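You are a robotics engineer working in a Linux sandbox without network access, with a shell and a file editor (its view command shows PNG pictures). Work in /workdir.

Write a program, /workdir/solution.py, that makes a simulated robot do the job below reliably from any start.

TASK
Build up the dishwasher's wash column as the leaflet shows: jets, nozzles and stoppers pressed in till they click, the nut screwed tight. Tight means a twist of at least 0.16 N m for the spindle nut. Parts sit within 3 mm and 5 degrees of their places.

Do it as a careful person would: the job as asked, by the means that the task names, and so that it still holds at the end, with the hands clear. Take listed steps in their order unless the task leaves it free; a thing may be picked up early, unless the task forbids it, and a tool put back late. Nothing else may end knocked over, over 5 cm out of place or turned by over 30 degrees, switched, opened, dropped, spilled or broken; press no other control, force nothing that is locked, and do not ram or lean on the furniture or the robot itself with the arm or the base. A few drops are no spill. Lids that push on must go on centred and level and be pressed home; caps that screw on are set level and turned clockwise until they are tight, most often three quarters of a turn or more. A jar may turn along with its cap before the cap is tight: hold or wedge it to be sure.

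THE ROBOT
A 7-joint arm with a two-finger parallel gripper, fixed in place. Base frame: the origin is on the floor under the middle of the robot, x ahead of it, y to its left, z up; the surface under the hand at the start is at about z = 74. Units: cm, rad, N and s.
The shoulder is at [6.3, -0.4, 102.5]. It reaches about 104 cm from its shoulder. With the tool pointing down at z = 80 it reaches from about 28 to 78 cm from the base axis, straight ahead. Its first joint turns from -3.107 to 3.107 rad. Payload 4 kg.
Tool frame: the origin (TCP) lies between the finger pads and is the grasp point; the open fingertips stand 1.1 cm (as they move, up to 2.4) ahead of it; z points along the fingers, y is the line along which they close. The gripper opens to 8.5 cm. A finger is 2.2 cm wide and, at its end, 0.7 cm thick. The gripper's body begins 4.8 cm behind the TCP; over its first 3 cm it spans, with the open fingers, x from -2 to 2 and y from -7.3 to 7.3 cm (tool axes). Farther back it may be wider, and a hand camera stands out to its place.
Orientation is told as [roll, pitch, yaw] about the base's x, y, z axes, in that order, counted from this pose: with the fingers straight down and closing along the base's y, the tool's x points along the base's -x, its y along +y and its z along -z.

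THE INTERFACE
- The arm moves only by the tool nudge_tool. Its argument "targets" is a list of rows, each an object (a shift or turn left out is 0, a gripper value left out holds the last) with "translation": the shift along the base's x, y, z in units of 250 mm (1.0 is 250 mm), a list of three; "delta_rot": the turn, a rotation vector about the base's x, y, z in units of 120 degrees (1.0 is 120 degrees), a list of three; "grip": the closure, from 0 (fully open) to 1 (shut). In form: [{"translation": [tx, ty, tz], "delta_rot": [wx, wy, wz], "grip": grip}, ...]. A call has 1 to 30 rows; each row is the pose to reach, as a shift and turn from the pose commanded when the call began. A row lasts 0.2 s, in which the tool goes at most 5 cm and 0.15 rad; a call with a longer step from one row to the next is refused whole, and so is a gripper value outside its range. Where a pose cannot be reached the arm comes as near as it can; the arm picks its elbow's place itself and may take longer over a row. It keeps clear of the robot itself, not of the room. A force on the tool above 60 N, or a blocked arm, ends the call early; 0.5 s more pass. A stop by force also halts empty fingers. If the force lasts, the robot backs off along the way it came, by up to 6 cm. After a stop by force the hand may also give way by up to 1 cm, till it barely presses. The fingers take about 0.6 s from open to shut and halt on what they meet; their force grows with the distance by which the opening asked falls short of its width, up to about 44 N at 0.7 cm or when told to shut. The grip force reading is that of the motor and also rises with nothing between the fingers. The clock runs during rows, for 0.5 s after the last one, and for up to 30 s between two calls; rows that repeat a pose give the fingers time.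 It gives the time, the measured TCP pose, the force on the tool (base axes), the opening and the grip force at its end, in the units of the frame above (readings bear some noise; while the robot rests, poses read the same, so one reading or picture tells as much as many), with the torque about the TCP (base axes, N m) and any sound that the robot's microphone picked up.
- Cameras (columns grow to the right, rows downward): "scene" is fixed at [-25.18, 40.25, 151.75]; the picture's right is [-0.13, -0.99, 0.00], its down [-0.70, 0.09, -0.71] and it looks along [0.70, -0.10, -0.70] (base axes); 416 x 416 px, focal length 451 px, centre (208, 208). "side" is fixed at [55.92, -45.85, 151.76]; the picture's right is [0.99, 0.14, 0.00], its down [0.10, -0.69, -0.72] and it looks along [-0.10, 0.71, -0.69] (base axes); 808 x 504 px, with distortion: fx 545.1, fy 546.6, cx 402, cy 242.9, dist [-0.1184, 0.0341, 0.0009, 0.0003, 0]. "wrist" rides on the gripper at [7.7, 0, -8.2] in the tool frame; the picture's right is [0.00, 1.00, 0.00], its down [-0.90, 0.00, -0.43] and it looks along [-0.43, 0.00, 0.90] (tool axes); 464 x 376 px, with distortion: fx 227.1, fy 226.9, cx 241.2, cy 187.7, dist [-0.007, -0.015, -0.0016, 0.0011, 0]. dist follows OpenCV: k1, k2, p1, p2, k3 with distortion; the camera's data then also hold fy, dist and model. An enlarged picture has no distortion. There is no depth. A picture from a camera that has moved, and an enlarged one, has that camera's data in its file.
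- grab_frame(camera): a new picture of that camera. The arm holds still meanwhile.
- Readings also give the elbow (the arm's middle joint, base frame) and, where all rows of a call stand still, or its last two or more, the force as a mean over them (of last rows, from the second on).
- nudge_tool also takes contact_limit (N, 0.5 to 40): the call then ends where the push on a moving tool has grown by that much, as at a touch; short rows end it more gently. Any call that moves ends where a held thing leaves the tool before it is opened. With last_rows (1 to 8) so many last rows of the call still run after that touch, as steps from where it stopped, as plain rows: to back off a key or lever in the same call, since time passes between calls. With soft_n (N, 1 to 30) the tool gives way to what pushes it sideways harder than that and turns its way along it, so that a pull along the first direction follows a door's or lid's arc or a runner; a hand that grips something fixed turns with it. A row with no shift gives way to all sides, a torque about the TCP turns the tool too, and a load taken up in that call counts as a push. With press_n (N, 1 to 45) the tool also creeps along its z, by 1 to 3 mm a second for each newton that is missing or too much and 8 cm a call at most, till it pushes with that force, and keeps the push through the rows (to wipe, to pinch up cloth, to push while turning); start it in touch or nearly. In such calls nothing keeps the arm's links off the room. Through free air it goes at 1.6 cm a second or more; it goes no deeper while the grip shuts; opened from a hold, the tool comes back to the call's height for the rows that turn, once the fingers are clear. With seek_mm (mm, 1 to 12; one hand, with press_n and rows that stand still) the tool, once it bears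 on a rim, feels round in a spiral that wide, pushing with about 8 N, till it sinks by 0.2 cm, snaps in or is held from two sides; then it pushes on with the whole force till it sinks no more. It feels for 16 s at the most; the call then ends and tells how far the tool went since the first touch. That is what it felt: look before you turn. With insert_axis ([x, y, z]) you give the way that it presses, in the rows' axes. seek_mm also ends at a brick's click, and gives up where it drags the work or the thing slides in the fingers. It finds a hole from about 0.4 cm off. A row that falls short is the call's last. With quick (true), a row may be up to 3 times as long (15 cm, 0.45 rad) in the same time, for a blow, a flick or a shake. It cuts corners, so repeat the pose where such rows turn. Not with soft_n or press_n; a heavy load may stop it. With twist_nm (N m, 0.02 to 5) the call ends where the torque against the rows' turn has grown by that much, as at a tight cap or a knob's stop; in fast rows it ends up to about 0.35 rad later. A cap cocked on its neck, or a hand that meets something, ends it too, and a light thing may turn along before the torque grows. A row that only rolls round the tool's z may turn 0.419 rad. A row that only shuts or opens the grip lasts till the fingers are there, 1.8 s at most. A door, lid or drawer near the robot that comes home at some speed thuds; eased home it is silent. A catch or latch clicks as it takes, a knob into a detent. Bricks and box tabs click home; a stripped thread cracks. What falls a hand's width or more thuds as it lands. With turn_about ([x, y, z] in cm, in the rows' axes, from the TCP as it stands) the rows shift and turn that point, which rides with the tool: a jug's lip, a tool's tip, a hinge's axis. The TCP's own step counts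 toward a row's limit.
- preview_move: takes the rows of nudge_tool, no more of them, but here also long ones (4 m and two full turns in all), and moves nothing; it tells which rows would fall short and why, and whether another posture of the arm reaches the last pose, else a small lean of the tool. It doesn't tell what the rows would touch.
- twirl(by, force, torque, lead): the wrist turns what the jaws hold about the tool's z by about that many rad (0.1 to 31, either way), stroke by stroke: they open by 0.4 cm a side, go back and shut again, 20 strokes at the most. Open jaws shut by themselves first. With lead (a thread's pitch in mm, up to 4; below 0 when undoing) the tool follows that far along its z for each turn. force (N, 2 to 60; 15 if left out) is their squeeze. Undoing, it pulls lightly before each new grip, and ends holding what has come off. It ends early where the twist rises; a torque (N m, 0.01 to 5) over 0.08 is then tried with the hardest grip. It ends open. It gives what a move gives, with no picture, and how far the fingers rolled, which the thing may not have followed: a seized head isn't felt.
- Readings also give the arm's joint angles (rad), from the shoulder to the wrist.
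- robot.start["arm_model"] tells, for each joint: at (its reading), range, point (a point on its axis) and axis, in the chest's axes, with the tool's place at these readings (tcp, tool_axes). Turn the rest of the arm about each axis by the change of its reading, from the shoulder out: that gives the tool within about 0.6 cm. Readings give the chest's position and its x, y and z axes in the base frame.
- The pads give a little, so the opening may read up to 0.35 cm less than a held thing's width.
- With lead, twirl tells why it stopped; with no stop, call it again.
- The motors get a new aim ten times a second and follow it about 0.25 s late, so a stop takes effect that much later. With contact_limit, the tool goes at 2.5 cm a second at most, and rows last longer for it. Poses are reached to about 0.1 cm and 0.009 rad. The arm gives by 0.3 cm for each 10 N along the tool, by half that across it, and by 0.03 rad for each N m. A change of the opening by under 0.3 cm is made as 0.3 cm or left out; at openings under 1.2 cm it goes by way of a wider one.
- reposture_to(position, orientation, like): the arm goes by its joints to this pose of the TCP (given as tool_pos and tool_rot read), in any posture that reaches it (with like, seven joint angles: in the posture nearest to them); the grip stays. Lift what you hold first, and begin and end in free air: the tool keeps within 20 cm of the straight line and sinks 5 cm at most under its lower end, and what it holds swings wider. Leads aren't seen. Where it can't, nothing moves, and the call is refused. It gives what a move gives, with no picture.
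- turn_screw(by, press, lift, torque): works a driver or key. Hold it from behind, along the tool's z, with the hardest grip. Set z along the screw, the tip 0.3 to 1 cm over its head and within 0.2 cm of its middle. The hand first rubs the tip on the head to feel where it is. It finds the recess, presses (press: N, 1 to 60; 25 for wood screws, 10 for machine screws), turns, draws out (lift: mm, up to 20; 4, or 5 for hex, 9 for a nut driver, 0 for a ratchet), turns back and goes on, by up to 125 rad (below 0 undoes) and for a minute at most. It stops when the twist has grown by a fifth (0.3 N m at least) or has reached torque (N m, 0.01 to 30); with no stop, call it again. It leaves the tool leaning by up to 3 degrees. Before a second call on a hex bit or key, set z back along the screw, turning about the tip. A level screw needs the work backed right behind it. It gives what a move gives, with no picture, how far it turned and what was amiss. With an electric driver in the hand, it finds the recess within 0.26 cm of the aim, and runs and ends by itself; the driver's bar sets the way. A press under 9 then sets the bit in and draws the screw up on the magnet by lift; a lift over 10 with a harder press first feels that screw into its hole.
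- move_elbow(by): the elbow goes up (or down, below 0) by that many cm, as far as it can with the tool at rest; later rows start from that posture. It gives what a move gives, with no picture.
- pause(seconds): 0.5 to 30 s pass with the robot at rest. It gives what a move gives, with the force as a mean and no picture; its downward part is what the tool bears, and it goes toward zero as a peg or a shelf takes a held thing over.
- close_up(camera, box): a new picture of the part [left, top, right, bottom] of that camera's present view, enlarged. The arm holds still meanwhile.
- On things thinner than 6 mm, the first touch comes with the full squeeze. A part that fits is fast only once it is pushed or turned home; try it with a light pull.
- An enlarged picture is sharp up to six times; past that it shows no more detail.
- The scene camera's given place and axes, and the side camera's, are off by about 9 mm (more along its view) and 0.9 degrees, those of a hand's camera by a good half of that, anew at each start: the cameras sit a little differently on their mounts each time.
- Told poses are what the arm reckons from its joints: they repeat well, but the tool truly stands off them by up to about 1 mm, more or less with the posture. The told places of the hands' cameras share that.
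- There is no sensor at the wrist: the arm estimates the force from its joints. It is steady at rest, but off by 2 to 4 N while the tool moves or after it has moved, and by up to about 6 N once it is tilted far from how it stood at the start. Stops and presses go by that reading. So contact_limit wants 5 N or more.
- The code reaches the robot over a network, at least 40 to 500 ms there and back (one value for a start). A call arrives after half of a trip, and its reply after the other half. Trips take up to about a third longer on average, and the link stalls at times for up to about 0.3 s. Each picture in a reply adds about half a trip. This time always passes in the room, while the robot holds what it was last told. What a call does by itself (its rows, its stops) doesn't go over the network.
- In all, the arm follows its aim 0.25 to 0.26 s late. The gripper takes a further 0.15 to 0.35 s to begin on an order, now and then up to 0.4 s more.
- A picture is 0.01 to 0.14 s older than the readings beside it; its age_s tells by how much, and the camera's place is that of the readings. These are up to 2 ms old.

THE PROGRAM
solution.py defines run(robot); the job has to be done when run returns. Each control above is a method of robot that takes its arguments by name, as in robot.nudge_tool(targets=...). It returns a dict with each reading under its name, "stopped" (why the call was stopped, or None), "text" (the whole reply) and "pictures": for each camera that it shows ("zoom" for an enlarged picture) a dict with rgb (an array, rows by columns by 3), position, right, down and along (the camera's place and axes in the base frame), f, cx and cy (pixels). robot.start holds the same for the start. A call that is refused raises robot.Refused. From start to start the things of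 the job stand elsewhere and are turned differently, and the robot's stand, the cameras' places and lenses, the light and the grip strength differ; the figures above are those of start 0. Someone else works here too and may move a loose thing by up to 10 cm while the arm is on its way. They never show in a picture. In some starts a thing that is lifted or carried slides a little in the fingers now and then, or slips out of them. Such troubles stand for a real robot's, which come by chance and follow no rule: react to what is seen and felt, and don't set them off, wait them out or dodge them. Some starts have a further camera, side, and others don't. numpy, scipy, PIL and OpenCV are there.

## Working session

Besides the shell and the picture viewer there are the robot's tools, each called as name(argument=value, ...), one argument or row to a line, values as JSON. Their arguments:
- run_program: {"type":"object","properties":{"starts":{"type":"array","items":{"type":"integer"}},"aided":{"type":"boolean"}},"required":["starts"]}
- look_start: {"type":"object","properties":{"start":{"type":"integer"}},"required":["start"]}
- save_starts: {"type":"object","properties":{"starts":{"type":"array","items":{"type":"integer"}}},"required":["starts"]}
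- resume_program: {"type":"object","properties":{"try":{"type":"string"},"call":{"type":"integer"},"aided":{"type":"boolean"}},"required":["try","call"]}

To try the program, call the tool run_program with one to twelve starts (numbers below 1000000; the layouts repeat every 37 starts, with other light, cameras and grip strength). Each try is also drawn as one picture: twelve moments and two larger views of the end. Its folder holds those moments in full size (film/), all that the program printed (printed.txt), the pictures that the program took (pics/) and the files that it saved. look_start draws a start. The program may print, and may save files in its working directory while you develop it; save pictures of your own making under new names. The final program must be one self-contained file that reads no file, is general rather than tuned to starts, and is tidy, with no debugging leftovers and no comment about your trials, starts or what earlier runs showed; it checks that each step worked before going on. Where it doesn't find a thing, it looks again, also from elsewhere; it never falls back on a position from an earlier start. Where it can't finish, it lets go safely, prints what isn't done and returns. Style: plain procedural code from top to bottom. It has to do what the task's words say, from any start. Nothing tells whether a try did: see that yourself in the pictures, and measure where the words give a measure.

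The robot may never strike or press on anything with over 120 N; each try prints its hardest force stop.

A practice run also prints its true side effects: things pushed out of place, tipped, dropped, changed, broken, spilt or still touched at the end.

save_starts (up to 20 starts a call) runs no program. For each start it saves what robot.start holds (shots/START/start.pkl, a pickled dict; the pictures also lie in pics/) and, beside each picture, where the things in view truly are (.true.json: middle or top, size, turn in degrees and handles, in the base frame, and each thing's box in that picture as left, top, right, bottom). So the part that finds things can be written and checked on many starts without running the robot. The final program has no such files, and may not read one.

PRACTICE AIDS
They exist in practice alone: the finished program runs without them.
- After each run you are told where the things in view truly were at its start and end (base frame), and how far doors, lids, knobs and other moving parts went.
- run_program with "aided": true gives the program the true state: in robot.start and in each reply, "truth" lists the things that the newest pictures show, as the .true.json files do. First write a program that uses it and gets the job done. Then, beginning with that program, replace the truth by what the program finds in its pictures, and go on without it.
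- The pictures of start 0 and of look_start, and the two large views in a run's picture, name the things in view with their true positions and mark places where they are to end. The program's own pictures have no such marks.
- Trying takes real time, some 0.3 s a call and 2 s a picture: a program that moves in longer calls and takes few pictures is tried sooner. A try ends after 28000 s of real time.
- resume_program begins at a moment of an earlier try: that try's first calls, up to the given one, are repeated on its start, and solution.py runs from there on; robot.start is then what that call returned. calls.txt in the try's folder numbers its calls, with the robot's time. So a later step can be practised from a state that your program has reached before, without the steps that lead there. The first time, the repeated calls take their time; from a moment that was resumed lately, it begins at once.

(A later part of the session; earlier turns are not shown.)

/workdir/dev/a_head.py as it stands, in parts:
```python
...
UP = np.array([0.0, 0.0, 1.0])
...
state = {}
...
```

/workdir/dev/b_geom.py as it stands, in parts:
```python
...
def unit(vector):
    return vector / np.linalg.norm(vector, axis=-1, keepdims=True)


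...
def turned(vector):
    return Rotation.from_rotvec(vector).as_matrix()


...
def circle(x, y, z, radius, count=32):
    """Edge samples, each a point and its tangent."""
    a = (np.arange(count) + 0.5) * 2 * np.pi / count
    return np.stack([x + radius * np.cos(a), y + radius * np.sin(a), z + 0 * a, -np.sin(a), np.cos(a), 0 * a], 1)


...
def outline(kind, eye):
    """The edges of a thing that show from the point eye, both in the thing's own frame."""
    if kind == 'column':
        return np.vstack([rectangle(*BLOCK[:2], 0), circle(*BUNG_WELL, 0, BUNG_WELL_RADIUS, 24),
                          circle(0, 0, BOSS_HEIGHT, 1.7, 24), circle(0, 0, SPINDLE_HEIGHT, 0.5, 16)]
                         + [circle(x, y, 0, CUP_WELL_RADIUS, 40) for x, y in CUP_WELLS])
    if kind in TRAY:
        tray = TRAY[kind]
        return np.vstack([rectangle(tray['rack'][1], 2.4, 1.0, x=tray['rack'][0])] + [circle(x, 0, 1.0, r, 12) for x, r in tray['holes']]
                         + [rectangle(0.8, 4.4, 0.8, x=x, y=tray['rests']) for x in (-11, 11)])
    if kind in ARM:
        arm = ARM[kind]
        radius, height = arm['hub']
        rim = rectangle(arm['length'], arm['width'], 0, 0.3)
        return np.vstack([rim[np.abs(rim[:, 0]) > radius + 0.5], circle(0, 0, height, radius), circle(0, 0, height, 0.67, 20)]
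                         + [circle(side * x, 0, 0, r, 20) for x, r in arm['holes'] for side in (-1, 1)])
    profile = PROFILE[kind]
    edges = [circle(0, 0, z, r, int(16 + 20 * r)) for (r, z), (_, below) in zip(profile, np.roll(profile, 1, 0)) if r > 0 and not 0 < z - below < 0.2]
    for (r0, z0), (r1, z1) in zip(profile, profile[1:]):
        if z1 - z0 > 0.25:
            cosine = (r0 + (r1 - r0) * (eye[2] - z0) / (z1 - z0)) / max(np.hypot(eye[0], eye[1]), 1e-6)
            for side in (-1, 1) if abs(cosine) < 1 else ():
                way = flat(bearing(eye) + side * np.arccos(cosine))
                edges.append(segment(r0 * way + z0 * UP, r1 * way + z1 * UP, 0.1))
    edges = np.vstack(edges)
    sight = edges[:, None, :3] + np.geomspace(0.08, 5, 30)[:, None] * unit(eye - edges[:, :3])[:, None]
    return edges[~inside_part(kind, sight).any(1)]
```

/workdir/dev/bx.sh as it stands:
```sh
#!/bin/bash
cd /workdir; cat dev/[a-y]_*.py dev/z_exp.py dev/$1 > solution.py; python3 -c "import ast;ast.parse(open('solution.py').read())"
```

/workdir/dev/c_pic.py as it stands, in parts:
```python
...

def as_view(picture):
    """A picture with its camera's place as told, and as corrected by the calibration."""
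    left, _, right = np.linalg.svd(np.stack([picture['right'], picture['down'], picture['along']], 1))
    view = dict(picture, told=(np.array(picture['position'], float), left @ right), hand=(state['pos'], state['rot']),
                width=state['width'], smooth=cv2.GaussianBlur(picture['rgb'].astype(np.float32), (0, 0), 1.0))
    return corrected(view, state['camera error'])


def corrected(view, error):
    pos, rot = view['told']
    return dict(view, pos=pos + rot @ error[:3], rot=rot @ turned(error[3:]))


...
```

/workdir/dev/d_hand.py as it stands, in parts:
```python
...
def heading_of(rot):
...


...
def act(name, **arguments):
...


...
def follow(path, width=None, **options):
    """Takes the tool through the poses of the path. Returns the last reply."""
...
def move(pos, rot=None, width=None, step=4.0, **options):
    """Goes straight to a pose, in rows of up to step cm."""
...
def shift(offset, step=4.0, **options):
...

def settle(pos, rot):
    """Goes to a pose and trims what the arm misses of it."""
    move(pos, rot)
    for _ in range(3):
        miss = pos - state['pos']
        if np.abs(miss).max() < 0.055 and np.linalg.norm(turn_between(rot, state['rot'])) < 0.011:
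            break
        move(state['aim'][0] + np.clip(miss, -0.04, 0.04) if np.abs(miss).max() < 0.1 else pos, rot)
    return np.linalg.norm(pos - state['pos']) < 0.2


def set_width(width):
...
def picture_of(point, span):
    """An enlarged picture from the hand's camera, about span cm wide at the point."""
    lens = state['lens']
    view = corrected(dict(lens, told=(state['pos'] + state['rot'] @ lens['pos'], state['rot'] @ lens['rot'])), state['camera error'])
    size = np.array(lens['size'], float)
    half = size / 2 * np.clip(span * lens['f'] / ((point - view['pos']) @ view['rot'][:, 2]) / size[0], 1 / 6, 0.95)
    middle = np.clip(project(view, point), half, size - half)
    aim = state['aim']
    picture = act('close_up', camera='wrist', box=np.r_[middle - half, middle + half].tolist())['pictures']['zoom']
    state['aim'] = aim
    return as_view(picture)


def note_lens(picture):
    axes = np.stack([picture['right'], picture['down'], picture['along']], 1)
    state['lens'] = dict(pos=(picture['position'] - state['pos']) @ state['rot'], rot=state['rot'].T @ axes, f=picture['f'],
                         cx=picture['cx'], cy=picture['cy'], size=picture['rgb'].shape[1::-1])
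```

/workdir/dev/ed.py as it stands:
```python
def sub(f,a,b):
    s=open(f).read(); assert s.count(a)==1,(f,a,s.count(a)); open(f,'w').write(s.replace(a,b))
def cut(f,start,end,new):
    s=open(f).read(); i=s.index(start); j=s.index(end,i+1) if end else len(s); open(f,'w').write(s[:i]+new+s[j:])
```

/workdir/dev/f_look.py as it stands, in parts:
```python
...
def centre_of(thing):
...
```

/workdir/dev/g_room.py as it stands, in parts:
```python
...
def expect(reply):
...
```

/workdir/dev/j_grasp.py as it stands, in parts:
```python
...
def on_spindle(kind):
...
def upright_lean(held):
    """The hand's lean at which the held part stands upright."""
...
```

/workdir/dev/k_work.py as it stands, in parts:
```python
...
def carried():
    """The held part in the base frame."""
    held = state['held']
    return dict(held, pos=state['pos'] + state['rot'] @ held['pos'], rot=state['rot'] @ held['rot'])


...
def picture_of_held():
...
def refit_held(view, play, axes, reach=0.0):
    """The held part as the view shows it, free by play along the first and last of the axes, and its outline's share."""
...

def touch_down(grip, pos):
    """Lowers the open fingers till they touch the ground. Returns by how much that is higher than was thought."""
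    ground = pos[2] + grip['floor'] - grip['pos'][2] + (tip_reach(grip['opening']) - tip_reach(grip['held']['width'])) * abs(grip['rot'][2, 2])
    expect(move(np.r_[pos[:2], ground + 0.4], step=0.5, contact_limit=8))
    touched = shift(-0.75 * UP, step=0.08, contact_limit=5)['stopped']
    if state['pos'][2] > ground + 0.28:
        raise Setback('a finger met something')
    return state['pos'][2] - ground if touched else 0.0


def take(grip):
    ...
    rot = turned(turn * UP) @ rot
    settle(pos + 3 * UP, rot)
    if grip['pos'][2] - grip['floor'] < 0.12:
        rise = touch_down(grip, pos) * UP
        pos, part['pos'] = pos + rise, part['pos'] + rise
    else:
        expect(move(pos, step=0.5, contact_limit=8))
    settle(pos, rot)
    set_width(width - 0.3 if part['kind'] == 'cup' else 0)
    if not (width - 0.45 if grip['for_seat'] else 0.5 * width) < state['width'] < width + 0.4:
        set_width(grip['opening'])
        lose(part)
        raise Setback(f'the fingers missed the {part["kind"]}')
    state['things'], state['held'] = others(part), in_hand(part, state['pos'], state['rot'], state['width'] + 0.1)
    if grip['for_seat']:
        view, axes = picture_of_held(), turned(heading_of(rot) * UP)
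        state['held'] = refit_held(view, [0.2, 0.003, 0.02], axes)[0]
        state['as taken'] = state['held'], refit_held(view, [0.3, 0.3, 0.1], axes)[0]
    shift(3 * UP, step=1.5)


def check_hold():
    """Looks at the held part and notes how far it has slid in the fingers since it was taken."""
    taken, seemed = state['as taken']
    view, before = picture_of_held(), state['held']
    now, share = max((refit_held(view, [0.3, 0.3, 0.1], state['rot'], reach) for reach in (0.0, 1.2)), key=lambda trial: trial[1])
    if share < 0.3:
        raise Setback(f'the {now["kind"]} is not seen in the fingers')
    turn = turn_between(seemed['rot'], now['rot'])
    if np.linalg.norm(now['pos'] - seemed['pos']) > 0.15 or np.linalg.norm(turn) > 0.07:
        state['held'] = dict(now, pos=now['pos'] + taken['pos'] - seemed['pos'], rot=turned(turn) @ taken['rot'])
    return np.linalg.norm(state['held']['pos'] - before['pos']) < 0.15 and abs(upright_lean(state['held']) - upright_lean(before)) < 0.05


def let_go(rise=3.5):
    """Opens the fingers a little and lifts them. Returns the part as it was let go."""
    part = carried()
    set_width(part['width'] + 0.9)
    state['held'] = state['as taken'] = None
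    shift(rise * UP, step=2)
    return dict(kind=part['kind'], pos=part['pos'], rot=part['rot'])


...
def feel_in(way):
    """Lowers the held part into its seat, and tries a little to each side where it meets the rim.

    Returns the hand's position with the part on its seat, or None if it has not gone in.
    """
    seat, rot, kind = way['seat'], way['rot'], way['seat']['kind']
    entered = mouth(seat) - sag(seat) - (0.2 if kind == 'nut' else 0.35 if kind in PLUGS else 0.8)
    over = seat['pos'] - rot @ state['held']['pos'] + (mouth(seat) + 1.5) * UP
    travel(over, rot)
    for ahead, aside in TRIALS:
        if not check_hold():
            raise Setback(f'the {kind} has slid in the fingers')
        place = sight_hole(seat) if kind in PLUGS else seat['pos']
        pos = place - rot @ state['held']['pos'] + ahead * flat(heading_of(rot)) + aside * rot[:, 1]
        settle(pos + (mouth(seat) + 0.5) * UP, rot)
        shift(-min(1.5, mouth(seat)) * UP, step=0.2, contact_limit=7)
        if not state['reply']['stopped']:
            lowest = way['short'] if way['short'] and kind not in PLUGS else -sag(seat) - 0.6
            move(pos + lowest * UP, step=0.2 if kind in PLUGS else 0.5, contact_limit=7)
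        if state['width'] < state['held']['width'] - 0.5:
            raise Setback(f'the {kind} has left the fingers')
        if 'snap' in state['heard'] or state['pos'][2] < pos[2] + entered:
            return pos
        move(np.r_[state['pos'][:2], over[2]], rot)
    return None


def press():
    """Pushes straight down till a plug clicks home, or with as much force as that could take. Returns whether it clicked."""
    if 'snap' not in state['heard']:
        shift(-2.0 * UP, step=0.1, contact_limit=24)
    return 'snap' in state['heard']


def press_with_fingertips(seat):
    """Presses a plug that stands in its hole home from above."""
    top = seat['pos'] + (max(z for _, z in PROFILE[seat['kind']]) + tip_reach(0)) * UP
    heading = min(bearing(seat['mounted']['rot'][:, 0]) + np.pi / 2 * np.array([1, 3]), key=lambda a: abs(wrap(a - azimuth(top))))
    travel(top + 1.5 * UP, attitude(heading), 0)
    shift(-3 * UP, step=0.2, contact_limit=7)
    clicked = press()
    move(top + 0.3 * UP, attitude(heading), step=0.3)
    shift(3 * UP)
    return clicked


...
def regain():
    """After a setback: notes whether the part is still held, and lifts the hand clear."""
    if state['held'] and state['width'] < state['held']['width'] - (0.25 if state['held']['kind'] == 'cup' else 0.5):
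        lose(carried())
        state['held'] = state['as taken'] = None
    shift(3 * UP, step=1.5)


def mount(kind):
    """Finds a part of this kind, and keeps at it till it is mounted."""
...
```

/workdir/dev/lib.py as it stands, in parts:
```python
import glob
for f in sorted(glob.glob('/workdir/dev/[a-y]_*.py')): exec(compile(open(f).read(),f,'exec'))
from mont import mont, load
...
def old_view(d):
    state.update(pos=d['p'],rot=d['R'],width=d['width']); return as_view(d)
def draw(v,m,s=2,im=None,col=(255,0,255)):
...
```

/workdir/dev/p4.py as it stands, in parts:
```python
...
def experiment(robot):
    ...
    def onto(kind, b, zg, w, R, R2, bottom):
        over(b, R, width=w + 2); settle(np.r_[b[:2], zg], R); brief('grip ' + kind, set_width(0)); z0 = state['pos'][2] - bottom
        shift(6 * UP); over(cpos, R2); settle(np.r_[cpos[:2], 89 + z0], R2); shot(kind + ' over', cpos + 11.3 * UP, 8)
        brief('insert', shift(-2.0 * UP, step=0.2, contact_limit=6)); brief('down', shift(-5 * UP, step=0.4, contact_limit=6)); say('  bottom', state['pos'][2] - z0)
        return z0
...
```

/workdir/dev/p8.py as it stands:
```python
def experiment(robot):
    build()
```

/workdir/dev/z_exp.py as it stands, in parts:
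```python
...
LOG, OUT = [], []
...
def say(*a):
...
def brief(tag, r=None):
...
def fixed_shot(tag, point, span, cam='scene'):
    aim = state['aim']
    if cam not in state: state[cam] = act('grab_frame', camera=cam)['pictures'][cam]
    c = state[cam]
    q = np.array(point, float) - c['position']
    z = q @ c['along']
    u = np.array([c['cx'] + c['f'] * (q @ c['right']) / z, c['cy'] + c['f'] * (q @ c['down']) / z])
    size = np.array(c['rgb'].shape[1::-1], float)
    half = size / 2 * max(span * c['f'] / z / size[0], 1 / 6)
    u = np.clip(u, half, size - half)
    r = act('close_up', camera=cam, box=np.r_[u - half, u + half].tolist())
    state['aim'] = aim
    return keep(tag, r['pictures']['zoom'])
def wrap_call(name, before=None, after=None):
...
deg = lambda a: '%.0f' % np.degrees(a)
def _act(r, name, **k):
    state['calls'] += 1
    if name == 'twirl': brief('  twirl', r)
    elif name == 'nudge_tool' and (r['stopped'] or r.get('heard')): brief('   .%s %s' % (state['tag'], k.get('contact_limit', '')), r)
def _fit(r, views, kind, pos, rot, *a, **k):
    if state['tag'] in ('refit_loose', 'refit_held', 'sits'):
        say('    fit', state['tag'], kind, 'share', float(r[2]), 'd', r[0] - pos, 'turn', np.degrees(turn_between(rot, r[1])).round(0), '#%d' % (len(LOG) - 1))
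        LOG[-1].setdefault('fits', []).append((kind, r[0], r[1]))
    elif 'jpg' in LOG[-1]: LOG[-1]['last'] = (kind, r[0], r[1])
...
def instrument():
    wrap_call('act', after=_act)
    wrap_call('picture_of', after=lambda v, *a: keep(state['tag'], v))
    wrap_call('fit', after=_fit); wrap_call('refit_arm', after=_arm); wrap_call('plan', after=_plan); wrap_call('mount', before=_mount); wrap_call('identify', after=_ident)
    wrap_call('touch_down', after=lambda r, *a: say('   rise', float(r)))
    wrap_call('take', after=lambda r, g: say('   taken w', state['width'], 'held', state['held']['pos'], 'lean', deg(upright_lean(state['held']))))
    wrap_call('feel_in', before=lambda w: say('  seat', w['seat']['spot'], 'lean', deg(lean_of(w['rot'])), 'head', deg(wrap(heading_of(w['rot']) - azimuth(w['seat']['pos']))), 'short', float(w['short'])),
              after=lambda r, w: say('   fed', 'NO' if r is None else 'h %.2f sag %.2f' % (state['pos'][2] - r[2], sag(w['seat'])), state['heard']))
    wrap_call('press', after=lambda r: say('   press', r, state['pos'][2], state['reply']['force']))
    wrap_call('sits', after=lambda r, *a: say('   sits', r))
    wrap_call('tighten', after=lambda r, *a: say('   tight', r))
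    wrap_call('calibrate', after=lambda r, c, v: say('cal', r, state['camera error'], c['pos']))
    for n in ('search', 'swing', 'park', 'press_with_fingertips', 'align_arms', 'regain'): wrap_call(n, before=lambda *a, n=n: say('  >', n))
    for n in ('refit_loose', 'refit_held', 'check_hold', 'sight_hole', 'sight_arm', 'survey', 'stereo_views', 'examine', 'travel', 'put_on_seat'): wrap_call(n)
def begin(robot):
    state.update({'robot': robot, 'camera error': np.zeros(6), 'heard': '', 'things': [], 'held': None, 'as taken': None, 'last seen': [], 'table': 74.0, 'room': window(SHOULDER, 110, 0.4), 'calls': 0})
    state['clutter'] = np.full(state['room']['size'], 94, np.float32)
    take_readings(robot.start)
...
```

```bash
cd /workdir/dev; cat > /tmp/e.py <<'E'
import sys; sys.path.insert(0,'/workdir/dev')
from ed import *
sub('d_hand.py','''    aim = state['aim']
    picture = act('close_up', camera='wrist', box=np.r_[middle - half, middle + half].tolist())['pictures']['zoom']
    state['aim'] = aim
    return as_view(picture)


def note_lens(picture):
    axes = np.stack([picture['right'], picture['down'], picture['along']], 1)
    state['lens'] = dict(pos=(picture['position'] - state['pos']) @ state['rot'], rot=state['rot'].T @ axes, f=picture['f'],
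                         cx=picture['cx'], cy=picture['cy'], size=picture['rgb'].shape[1::-1])
''','''    picture = act('close_up', camera='wrist', box=np.r_[middle - half, middle + half].tolist())['pictures']['zoom']
    pos, rot = told_pose(picture)
    state['rot'] = rot @ lens['rot'].T
    state['pos'] = pos - state['rot'] @ lens['pos']
    return corrected(dict(picture, told=(pos, rot), hand=(state['pos'], state['rot']), width=state['width'],
                          smooth=cv2.GaussianBlur(picture['rgb'].astype(np.float32), (0, 0), 1.0)), state['camera error'])


def note_lens(picture):
    """Notes how the camera rides on the hand, from a picture taken at rest."""
    pos, rot = told_pose(picture)
    state['lens'] = dict(pos=(pos - state['pos']) @ state['rot'], rot=state['rot'].T @ rot, f=picture['f'],
                         cx=picture['cx'], cy=picture['cy'], size=picture['rgb'].shape[1::-1])
''')
cut('c_pic.py','def as_view','def corrected','''def told_pose(picture):
    left, _, right = np.linalg.svd(np.stack([picture['right'], picture['down'], picture['along']], 1))
    return np.array(picture['position'], float), left @ right


''')
sub('c_pic.py','''def corrected(view, error):
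''','''def corrected(view, error):
    """The view with its camera's told place put right by the error of its mount."""
''')
sub('d_hand.py','''        move(state['aim'][0] + np.clip(miss, -0.04, 0.04) if np.abs(miss).max() < 0.1 else pos, rot)
''','''        follow([(state['aim'][0] + np.clip(miss, -0.04, 0.04) if np.abs(miss).max() < 0.1 else pos, rot)] * 3)
''')
sub('b_geom.py','''    edges = [circle(0, 0, z, r, int(16 + 20 * r)) for (r, z), (_, below) in zip(profile, np.roll(profile, 1, 0)) if r > 0 and not 0 < z - below < 0.2]
''','''    steep = eye[2] > 1.2 * np.hypot(eye[0], eye[1])
    edges = [circle(0, 0, z, r, int(16 + 20 * r)) for (r, z), (_, below) in zip(profile, np.roll(profile, 1, 0))
             if r > 0 and (not 0 < z - below < 0.2 or z < 0 and steep)]
''')
sub('k_work.py',"set_width(width - 0.3 if part['kind'] == 'cup' else 0)","set_width(0)")
sub('k_work.py',"(0.25 if state['held']['kind'] == 'cup' else 0.5)","0.5")
sub('k_work.py','''        view, axes = picture_of_held(), turned(heading_of(rot) * UP)
        state['held'] = refit_held(view, [0.2, 0.003, 0.02], axes)[0]
        state['as taken'] = state['held'], refit_held(view, [0.3, 0.3, 0.1], axes)[0]
    shift(3 * UP, step=1.5)
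''','''        view = picture_of_held()
        state['held'] = refit_held(view, [0.2, 0.003, 0.02], turned(heading_of(rot) * UP))[0]
        state['as seen'] = held_as_seen(view)
    expect(shift(3 * UP, step=1.5))
''')
cut('k_work.py','def check_hold','def let_go','''def check_hold():
    """Looks at the held part. Returns whether it sits in the fingers as before; if not, notes how it sits now."""
    view, before = picture_of_held(), state['as seen']
    now = held_as_seen(view)
    if np.linalg.norm(centre_of(now) - centre_of(before)) < 0.12 and abs(upright_lean(now) - upright_lean(before)) < 0.08:
        return True
    state['held'] = now
    state['held'], share = refit_held(view, [0.3, 0.3, 0.1], state['rot'])
    state['as seen'] = held_as_seen(view) if share > 0.3 else None
    return False


''')
sub('k_work.py','''def touch_down(''','''def held_as_seen(view):
    """The held part as the view shows it, taken to be as far from the camera as before."""
    sight = unit(centre_of(carried()) - view['pos'])
    axes = np.stack([np.cross(state['rot'][:, 1], sight), state['rot'][:, 1], sight], 1)
    trials = [refit_held(view, [0.3, 0.003, 0.1], axes, reach) for reach in (0.0, 1.2)]
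    return trials[int(trials[1][1] > trials[0][1] + 0.1)][0]


def touch_down(''')
s=open('k_work.py').read().replace("'as taken'","'as seen'"); open('k_work.py','w').write(s)
s=open('z_exp.py').read().replace("'as taken'","'as seen'"); open('z_exp.py','w').write(s)
cut('k_work.py','def press():','def press_with','''def press():
    """Pushes straight down, harder and harder, till a plug clicks home. Returns whether it did."""
    pos, rot = state['aim']
    for depth in np.arange(0.8, 3.7, 0.35):
        if 'snap' in state['heard'] or state['reply']['force'][2] > 36 or move(pos - depth * UP, rot, step=0.2)['stopped']:
            break
        state['aim'] = pos - depth * UP, rot
    return 'snap' in state['heard']


''')
sub('k_work.py','''        if 'snap' in state['heard'] or state['pos'][2] < pos[2] + entered:
            return pos
''','''        if 'snap' in state['heard'] or state['pos'][2] < pos[2] + entered:
            if on_spindle(kind) and state['pos'][2] > pos[2] + way['short'] + 1.5:
                act('nudge_tool', targets=[{}] * 2, press_n=8, seek_mm=2, insert_axis=[0, 0, -1])
            return pos
''')
sub('z_exp.py',"    if name == 'twirl': brief('  twirl', r)\n","    if name == 'twirl': brief('  twirl', r)\n    elif 'seek_mm' in k: say('   seek', r['text'][-330:].replace('\\n', ' | '), r['tool_pos'])\n")
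sub('z_exp.py',"if state['tag'] in ('refit_loose', 'refit_held', 'sits'):\n        say(","if state['tag'] == 'refit_held': LOG[-1].setdefault('fits', []).append((kind, r[0], r[1])); state['shares'] = state.get('shares', [])[-2:] + [round(float(r[2]), 2)]\n    elif state['tag'] in ('refit_loose', 'sits'):\n        say(")
sub('z_exp.py',"deg(upright_lean(state['held']))))\n","deg(upright_lean(state['held'])), state.get('shares'), '#%d' % (len(LOG) - 1)))\n    wrap_call('held_as_seen', after=lambda r, v: state['as seen'] and say('    held d', centre_of(r) - centre_of(state['as seen']), deg(upright_lean(r) - upright_lean(state['as seen'])), state['shares'][-2:], '#%d' % (len(LOG) - 1)))\n")
sub('z_exp.py',"after=lambda r: say('   press', r, state['pos'][2], state['reply']['force']))","before=lambda: state.update(p0=state['pos']), after=lambda r: say('   press', r, state['pos'] - state['p0'], state['reply']['force']))")
sub('z_exp.py',"    elif name == 'nudge_tool' and (r['stopped'] or r.get('heard'))","    elif name == 'nudge_tool' and (r['stopped'] or r.get('heard')) and state['tag'] not in ('touch_down', 'park')")
sub('lib.py','return as_view(d)','return d')
E
python3 /tmp/e.py; grep -n "as_view" *.py | grep '^[a-y]_'; cd ..; dev/bx.sh p8.py
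cat > dev/o.sh <<'E'
#!/bin/bash
# o.sh RUN [from] [to] : the log from the first MOUNT on
awk '/MOUNT/{f=1} f' /workdir/runs/$1/out.txt | awk -v a=${2:-0} -v b=${3:-99999} '$1>=a && $1<=b' | sed 's/stop stopped in row/row/; s/: the force on the tool changed.\{0,4\}//; s/  */ /g' | cut -c1-${W:-170}
E
chmod +x dev/o.sh
```

```text
(no output)
```

run_program(
  starts=[0,3,10],
)

```text
start 0: the program ran to its end; ended at 2793 s after 2097 calls; force stops 0; side effects: none; picture: runs/016_start0/film.png
truly, at the start (base frame, cm): wash column middle [47.8, 27.4, 81.1], turned -149.0 degrees; filter cup middle [43.0, 50.9, 76.1], turned -135.0 degrees; filter cup middle [68.7, 26.2, 76.1], turned 156.0 degrees; drain bung middle [72.8, 19.1, 76.2], turned -45.0 degrees; slip ring middle [25.4, 33.2, 74.8], turned -45.0 degrees; slip ring middle [55.4, 9.6, 74.8], turned 82.0 degrees; spacer bush middle [31.7, 37.2, 75.2], turned 13.0 degrees; wash arm middle [24.4, 51.3, 76.5], turned 45.0 degrees; rinse arm middle [78.0, 14.7, 76.2], turned -142.0 degrees; wash jet middle [12.6, 46.7, 74.8], turned 125.0 degrees; wash jet middle [19.1, 35.5, 75.2], turned 27.0 degrees; wash jet middle [27.6, 44.6, 75.7], turned -45.0 degrees; wash jet middle [18.4, 52.6, 74.8], turned -125.0 degrees; arm stopper middle [36.3, 49.1, 75.4], turned 53.0 degrees; arm stopper middle [38.2, 55.2, 75.6], turned -45.0 degrees; rinse nozzle middle [63.4, 0.0, 75.1], turned 143.0 degrees
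truly, at the end (base frame, cm): wash column middle [47.8, 27.4, 81.1], turned -149.0 degrees; filter cup middle [53.8, 29.7, 76.5], turned -172.0 degrees; filter cup middle [43.1, 23.3, 76.5], turned 93.0 degrees; drain bung middle [45.3, 31.3, 76.6], turned -32.0 degrees; slip ring middle [47.9, 27.4, 86.4], turned 19.0 degrees; slip ring middle [47.8, 27.4, 79.4], turned 59.0 degrees; spacer bush middle [47.8, 27.4, 83.2], turned -76.0 degrees; wash arm middle [47.9, 27.4, 81.1], turned 32.0 degrees; rinse arm middle [47.9, 27.4, 85.0], turned -89.0 degrees; wash jet middle [52.3, 30.1, 81.7], turned -72.0 degrees; wash jet middle [43.4, 24.7, 81.7], turned 57.0 degrees; wash jet middle [56.4, 32.7, 81.7], turned -60.0 degrees; wash jet middle [39.3, 22.2, 81.7], turned 159.0 degrees; arm stopper middle [35.5, 19.8, 81.7], turned -49.0 degrees; arm stopper middle [60.2, 35.0, 81.7], turned -13.0 degrees; rinse nozzle middle [48.0, 14.4, 85.5], turned -54.0 degrees
ile "solution.py", line 1738, in g
    r = f(*a, **k)
  File "solution.py", line 379, in act
    reply = getattr(state['robot'], name)(**arguments)
           ~~~~~~~~~~~~^^
Refused: row 1 steps farther than a row can; nothing moved

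start 3: the program ran to its end; ended at 2614 s after 2008 calls; force stops 0; side effects: none; picture: runs/016_start3/film.png
truly, at the start (base frame, cm): wash column middle [52.5, 29.3, 81.1], turned -42.0 degrees; filter cup middle [44.7, 47.3, 76.1], turned 165.0 degrees; filter cup middle [76.9, 26.5, 76.1], turned 152.0 degrees; drain bung middle [77.2, 16.6, 76.2], turned 139.0 degrees; slip ring middle [33.2, 30.2, 74.8], turned 3.0 degrees; slip ring middle [64.5, 8.2, 74.8], turned 93.0 degrees; spacer bush middle [34.5, 36.5, 75.2], turned -118.0 degrees; wash arm middle [31.4, 51.3, 76.5], turned 45.0 degrees; rinse arm middle [76.7, 6.0, 76.2], turned 45.0 degrees; wash jet middle [29.2, 34.4, 75.2], turned 143.0 degrees; wash jet middle [24.7, 30.6, 74.8], turned 167.0 degrees; wash jet middle [26.0, 62.9, 74.8], turned 155.0 degrees; wash jet middle [39.0, 43.8, 75.2], turned -51.0 degrees; arm stopper middle [23.8, 55.9, 75.0], turned -124.0 degrees; arm stopper middle [45.2, 55.2, 75.6], turned -45.0 degrees; rinse nozzle middle [74.8, -7.3, 74.7], turned 48.0 degrees
truly, at the end (base frame, cm): wash column middle [52.5, 29.3, 81.1], turned -42.0 degrees; filter cup middle [57.9, 25.9, 76.5], turned -19.0 degrees; filter cup middle [48.8, 34.3, 76.5], turned 122.0 degrees; drain bung middle [49.3, 25.8, 76.6], turned 142.0 degrees; slip ring middle [33.2, 30.2, 74.8], turned 3.0 degrees; slip ring middle [52.5, 29.3, 79.4], turned 165.0 degrees; spacer bush middle [34.5, 36.5, 75.2], turned -118.0 degrees; wash arm middle [52.5, 29.3, 81.1], turned -100.0 degrees; rinse arm middle [76.7, 6.0, 76.2], turned 45.0 degrees; wash jet middle [29.1, 34.9, 75.2], turned 97.0 degrees; wash jet middle [24.7, 30.6, 74.8], turned 167.0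 degrees; wash jet middle [26.0, 62.9, 74.8], turned 155.0 degrees; wash jet middle [39.5, 43.9, 75.2], turned 14.0 degrees; arm stopper middle [59.0, 6.9, 75.4], turned 145.0 degrees; arm stopper middle [54.9, 43.6, 81.7], turned -176.0 degrees; rinse nozzle middle [74.8, -7.3, 74.7], turned 48.0 degrees
 2613 2006 ENDED Unfinished('the stopper could not be mounted')

start 10: the program ran to its end; ended at 1812 s after 1272 calls; force stops 0; side effects: rinse nozzle3 is still touched; picture: runs/016_start10/film.png
truly, at the start (base frame, cm): wash column middle [53.3, 28.2, 81.1], turned 12.0 degrees; filter cup middle [52.3, 53.1, 76.1], turned -45.0 degrees; filter cup middle [74.2, 23.9, 76.1], turned -113.0 degrees; drain bung middle [80.5, 21.9, 76.2], turned 156.0 degrees; slip ring middle [37.6, 34.9, 74.8], turned 4.0 degrees; slip ring middle [60.7, 9.9, 74.8], turned 15.0 degrees; spacer bush middle [46.0, 46.3, 75.2], turned -70.0 degrees; wash arm middle [35.0, 54.8, 76.5], turned 45.0 degrees; rinse arm middle [80.3, 9.6, 76.2], turned 45.0 degrees; wash jet middle [37.1, 41.7, 75.2], turned 147.0 degrees; wash jet middle [24.6, 37.8, 74.8], turned 152.0 degrees; wash jet middle [34.1, 65.0, 74.8], turned -63.0 degrees; wash jet middle [41.7, 51.6, 75.7], turned -45.0 degrees; arm stopper middle [28.6, 62.0, 75.0], turned 53.0 degrees; arm stopper middle [48.8, 58.7, 75.6], turned -45.0 degrees; rinse nozzle middle [67.3, 16.0, 75.1], turned -38.0 degrees
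truly, at the end (base frame, cm): wash column middle [53.3, 28.2, 81.1], turned 12.0 degrees; filter cup middle [59.1, 30.7, 76.5], turned 96.0 degrees; filter cup middle [47.1, 28.1, 76.5], turned 178.0 degrees; drain bung middle [54.2, 23.7, 76.6], turned -61.0 degrees; slip ring middle [37.6, 34.9, 74.8], turned 4.0 degrees; slip ring middle [53.3, 28.2, 79.4], turned -9.0 degrees; spacer bush middle [53.3, 28.2, 83.2], turned -80.0 degrees; wash arm middle [53.3, 28.2, 81.1], turned 8.0 degrees; rinse arm middle [53.3, 28.2, 85.0], turned -64.0 degrees; wash jet middle [63.2, 29.6, 81.7], turned -126.0 degrees; wash jet middle [43.4, 26.7, 81.7], turned 127.0 degrees; wash jet middle [58.4, 28.9, 81.7], turned 123.0 degrees; wash jet middle [48.1, 27.4, 81.7], turned -71.0 degrees; arm stopper middle [38.9, 26.1, 81.7], turned 16.0 degrees; arm stopper middle [67.6, 30.2, 81.7], turned -65.0 degrees; rinse nozzle middle [52.0, 39.7, 75.1], turned 152.0 degrees
 1811 1270 ENDED Unfinished('the nozzle could not be mounted')
```

```bash
cd /workdir; dev/o.sh 016_start0 0 760 | grep -v 'refit_loose\|  seat \|^ *[0-9]* [0-9]* sits'
```

```text
 212 152 MOUNT bung
 212 152 plan bung seat [72.84 19.26 76.19] tilt 0 lean 10 10 head -46 w 2.60 4.00 cost 0.46 0.07 short 0.05 
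 229 162 taken w 2.50 held [-0.55 0. 2.4 ] lean 10 [0.37, 0.38, 0.37] #75
 229 162 seat [ 0. -4.7 0. ] lean 10 head -57 short 0.73
 235 166 held d [-0.01 0. -0.01] -0 [0.35, 0.36] #76
 242 171 fed h 0.81 sag 0.00 
 245 175 fit sits bung share 0.75 d [-0.07 -0.08 0.06] turn [ 0. -1. -0.] #77
 245 175 MOUNT cup
 245 175 plan cup seat [42.96 51.06 76.1 ] tilt 0 lean 0 -0 head 36 w 4.30 5.70 cost 0.12 0.03 short 0.16 
 265 188 taken w 4.25 held [-0.21 0. 4.23] lean 2 [0.4, 0.58, 0.62] #80
 265 188 seat [-6.2 1.2 -2.2] lean 2 head 19 short 0.18
 270 192 held d [0.01 0. 0.01] -0 [0.49, 0.5] #81
 277 196 fed h 0.23 sag 0.00 
 281 200 fit sits cup share 0.67 d [-0.01 0.03 0.1 ] turn [-1. 0. 0.] #82
 281 200 MOUNT cup
 281 200 plan cup seat [68.72 26.33 76.1 ] tilt 0 lean 0 0 head 52 w 4.30 5.70 cost 0.16 0.12 short 0.16 
 297 212 taken w 4.25 held [0.01 0. 4.36] lean 1 [0.37, 0.39, 0.69] #85
 297 212 seat [ 6.2 1.2 -2.2] lean 1 head -21 short 0.04
 302 216 held d [-0. 0. -0.] 0 [0.42, 0.6] #86
 311 222 fed h 0.09 sag 0.00 
 315 226 fit sits cup share 0.62 d [-0.02 0.02 0.14] turn [-1. -0. -0.] #87
 315 226 MOUNT ring
 315 226 plan ring seat [55.49 9.81 74.8 ] tilt 0 lean 0 0 head 49 w 3.20 4.60 cost 0.52 0.26 short 2.60 
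 327 233 rise 0.05
 332 238 taken w 3.16 held [-0.2 0. 2.34] lean 1 [0.72, 0.69, 0.69] #90
 332 238 seat [0. 0. 2.] lean 1 head -2 short 2.61
 335 241 held d [0. 0. 0.] -0 [0.62, 0.62] #91
 339 243 .feel_in 7 p [47.94, 27.61, 90.65] F [0.4, -1.7, 0.6] w 3.16 43.40 row 6
 340 245 held d [0. 0. 0.] -0 [0.71, 0.71] #92
 343 247 .feel_in 7 p [48.22, 27.77, 90.62] F [0.1, -0.5, 0.9] w 3.16 44.20 row 7
 344 249 held d [ 0. 0. -0.] 1 [0.65, 0.65] #93
 352 253 fed h 2.60 sag 0.00 
 355 257 fit sits ring share 0.66 d [-0.04 0.04 0.19] turn [-0. -0. 0.] #94
 355 257 MOUNT wash arm
 355 257 plan wash arm seat [24.39 51.44 76.89] tilt 2 lean 0 -0 head -25 w 3.00 4.40 cost 0.29 0.17 short 1.69 
 376 273 taken w 3.00 held [-0.18 0. 0.86] lean -0 [0.85, 0.85, 0.85] #97
 376 273 seat [0. 0. 4.4] lean -0 head -2 short 1.69
 381 276 held d [-0. 0. -0.] 0 [0.87, 0.87] #98
 385 279 .feel_in 7 p [47.93, 27.63, 90.65] F [1.0, -0.9, -2.0] w 3.00 43.70 row 7
 386 281 held d [-0. 0. -0.] 0 [0.87, 0.87] #99
 389 283 .feel_in 7 p [48.19, 27.77, 90.84] F [1.1, -0.9, 1.2] w 3.00 43.80 row 5
 390 285 held d [-0. 0. -0.] 0 [0.87, 0.87] #100
 398 290 .feel_in 7 p [47.85, 27.59, 89.42] F [0.4, -0.7, 0.1] w 3.00 43.80 row 3
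 402 291 seek joints allow a turn about the tool's z of: [3.84, -4.014] | the tool went since the first touch: [-0.02, -0.05, -1.61] | chest position: [0.01, 0.01, 102.48
 402 291 fed h 5.58 sag 0.00 
 406 295 fit sits wash arm share 0.79 d [-0.04 -0.02 0.04] turn [ 0. 1. -0.] #101
 408 297 arm wash arm share 0.76 d [-0.01 0. -0. ] dyaw -0.17 off -0.17 #102
 408 297 MOUNT stopper
 408 297 plan stopper seat [38.13 55.36 75.62] tilt 1 lean 0 0 head -60 w 2.00 3.40 cost 0.61 0.00 short 0 
 422 305 taken w 1.95 held [-0.1 0. 2.5] lean 0 [0.59, 0.53, 0.53] #105
 422 305 seat [-14.4 0. 0. ] lean 0 head -2 short 0.00
 426 308 held d [0.01 0. 0.01] -1 [0.52, 0.52] #106
 426 309 arm wash arm share 0.75 d [-0.03 -0.02 0.01] dyaw -0.08 off -0.25 #107
 432 312 .feel_in 7 p [60.18, 35.03, 83.36] F [0.2, 0.3, 1.5] w 1.95 43.80 row 10
 432 312 fed h -0.57 sag 0.72 
 438 317 .press p [60.18, 35.09, 82.95] F [-7.0, -4.4, 26.7] w 1.95 43.80 stop snap
 438 317 press True [ 0. 0.06 -0.41] [-7.0, -4.4, 26.7]
 443 320 MOUNT stopper
 443 320 plan stopper seat [36.32 49.25 75.41] tilt 0 lean 0 0 head 77 w 2.00 3.40 cost 0.61 0.05 short 0 
 457 330 taken w 1.95 held [0.1 0. 2.54] lean 0 [0.07, 0.11, 0.72] #110
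 457 330 seat [14.4 0. 0. ] lean 0 head -3 short 0.00
 462 333 held d [-0. 0. -0.] -0 [0.16, 0.65] #111
 462 334 arm wash arm share 0.68 d [-0.02 0.01 0. ] dyaw 0.35 off 0.10 #112
 468 337 .feel_in 7 p [35.38, 20.0, 83.33] F [-0.4, -1.1, 2.6] w 1.95 43.50 row 10
 468 337 fed h -0.62 sag 0.72 
 471 340 .press p [35.38, 19.95, 82.9] F [-7.8, -5.1, 30.0] w 1.95 44.10 stop snap
 471 340 press True [ 0. -0.05 -0.43] [-7.8, -5.1, 30.0]
 476 343 MOUNT jet
 476 343 plan jet seat [27.52 44.73 75.69] tilt 0 lean 0 -0 head -19 w 1.60 3.00 cost 0.56 0.00 short 0 
 492 355 taken w 1.60 held [-0.04 0. 2.52] lean 0 [0.16, 0.57, 0.71] #115
 492 355 seat [-10. 0. 0.] lean 0 head -2 short 0.00
 496 358 held d [0.02 0. 0.02] -2 [0.54, 0.62] #116
 496 359 arm wash arm share 0.95 d [-0.03 -0.03 0.01] dyaw -0.33 off -0.24 #117
 504 364 .feel_in 7 p [56.37, 32.65, 83.61] F [0.9, 0.4, 1.8] w 1.60 44.20 row 9
 504 364 fed h -0.31 sag 0.50 
 507 366 .press p [56.35, 32.71, 83.37] F [-2.7, -2.9, 15.8] w 1.60 44.70 stop snap
 507 366 press True [-0.02 0.06 -0.24] [-2.7, -2.9, 15.8]
 511 369 MOUNT jet
 511 369 plan jet PARK [12.57 46.81 74.79] tilt 90 lean 0 0 head 50 w 2.29 3.69 cost 0.53 0.28 short 
 526 376 rise 0.06
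 530 380 taken w 2.22 held [-0.4 -0.33 1.6 ] lean -92 [0.71, 0.54, 0.62] #119
 530 380 > park
 549 391 identify jet [52.82 7.2 75.23] share 0.95 [52.86 7.25 75.36] [ 0.87 -0.49 -0.01] #121
 549 391 plan jet seat [52.86 7.25 75.2 ] tilt 90 lean -10 80 head -37 w 1.60 3.00 cost 1.03 0.37 short 0 
 564 401 rise 0.05
 568 405 taken w 1.56 held [-1.19 0. 2.03] lean 80 [0.75, 0.72, 0.73] #123
 568 405 seat [-5.2 0. 0. ] lean 80 head 88 short 0.00
 580 411 held d [0.01 0. 0.01] -1 [0.85, 0.85] #124
 580 412 arm wash arm share 1.00 d [-0. -0. 0.] dyaw 0.52 off 0.28 #125
 586 415 .feel_in 7 p [53.13, 28.74, 82.8] F [1.4, 0.5, 3.4] w 1.56 44.00 row 7
 586 415 fed h -0.11 sag 0.26 
 589 418 .press p [53.14, 28.76, 82.64] F [-3.2, -2.5, 24.4] w 1.56 44.10 stop snap
 589 418 press True [ 0.01 0.02 -0.16] [-3.2, -2.5, 24.4]
 594 421 MOUNT jet
 594 421 plan jet PARK [19.08 35.59 75.19] tilt 90 lean -15 -10 head -20 w 2.35 3.75 cost 0.69 0.34 short 
 613 430 rise -0.02
 620 436 taken w 2.26 held [ 0.6 -0.21 1.86] lean -104 [0.73, 0.85, 0.85] #127
 620 436 > park
 636 447 identify jet [52.45 7.22 75.28] share 0.92 [52.21 7.17 75.4 ] [ 0.95 -0.31 -0.01] #129
 636 447 plan jet seat [52.21 7.17 75.2 ] tilt 90 lean -5 85 head -26 w 1.60 3.00 cost 0.84 0.62 short 0 
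 648 454 rise 0.05
 654 460 taken w 1.56 held [-1.19 0. 1.84] lean 84 [0.71, 0.72, 0.72] #131
 654 460 seat [5.2 0. 0. ] lean 84 head -92 short 0.00
 662 465 held d [-0.01 0. -0.01] 1 [0.76, 0.76] #132
 662 466 arm wash arm share 0.96 d [-0.01 -0.01 0. ] dyaw 1.77 off 2.05 #133
 670 471 .feel_in 7 p [42.52, 26.11, 82.6] F [2.7, -1.3, 2.9] w 1.56 43.90 row 7
 670 471 fed h -0.17 sag 0.26 
 674 475 .press p [42.5, 26.12, 82.41] F [-3.2, -0.5, 34.3] w 1.56 43.60 stop snap
 674 475 press True [-0.02 0.01 -0.19] [-3.2, -0.5, 34.3]
 679 478 MOUNT jet
 679 478 plan jet PARK [18.34 52.78 74.79] tilt 90 lean 0 0 head -111 w 1.60 2.04 cost 0.86 0.24 short 
 696 488 rise 0.07
 702 493 taken w 1.56 held [0.03 0. 1.7 ] lean 90 [0.72, 0.76, 0.76] #135
 702 493 > park
 719 504 identify jet [52.8 7.25 75.34] share 0.94 [52.88 7.19 75.37] [ 0.94 -0.33 -0. ] #137
 719 504 plan jet seat [52.88 7.19 75.19] tilt 90 lean -5 85 head -28 w 1.60 3.00 cost 0.84 0.80 short 0 
 732 513 rise 0.05
 736 517 taken w 1.56 held [-1.32 0. 1.86] lean 84 [0.67, 0.7, 0.7] #139
 736 517 seat [10. 0. 0.] lean 84 head -92 short 0.00
 743 522 held d [-0.01 0. -0. ] 1 [0.67, 0.68] #140
 743 523 arm wash arm share 0.96 d [0.01 0.01 0. ] dyaw -0.89 off 1.16 #141
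 748 526 .feel_in 7 p [38.51, 23.65, 83.09] F [3.4, 0.1, 2.8] w 1.56 43.30 row 5
 749 528 held d [-0.01 0. -0. ] 1 [0.66, 0.66] #142
 749 529 arm wash arm share 1.00 d [0. 0. 0.] dyaw 0.16 off 1.33 #143
 756 533 .feel_in 7 p [38.56, 23.39, 82.39] F [1.2, -0.4, 3.9] w 1.56 43.80 row 9
 756 533 fed h -0.51 sag 0.50 
 757 534 .press p [38.57, 23.39, 82.22] F [-0.1, -1.0, 15.9] w 1.56 43.60 stop snap
 757 534 press True [ 0.01 0. -0.17] [-0.1, -1.0, 15.9]
```

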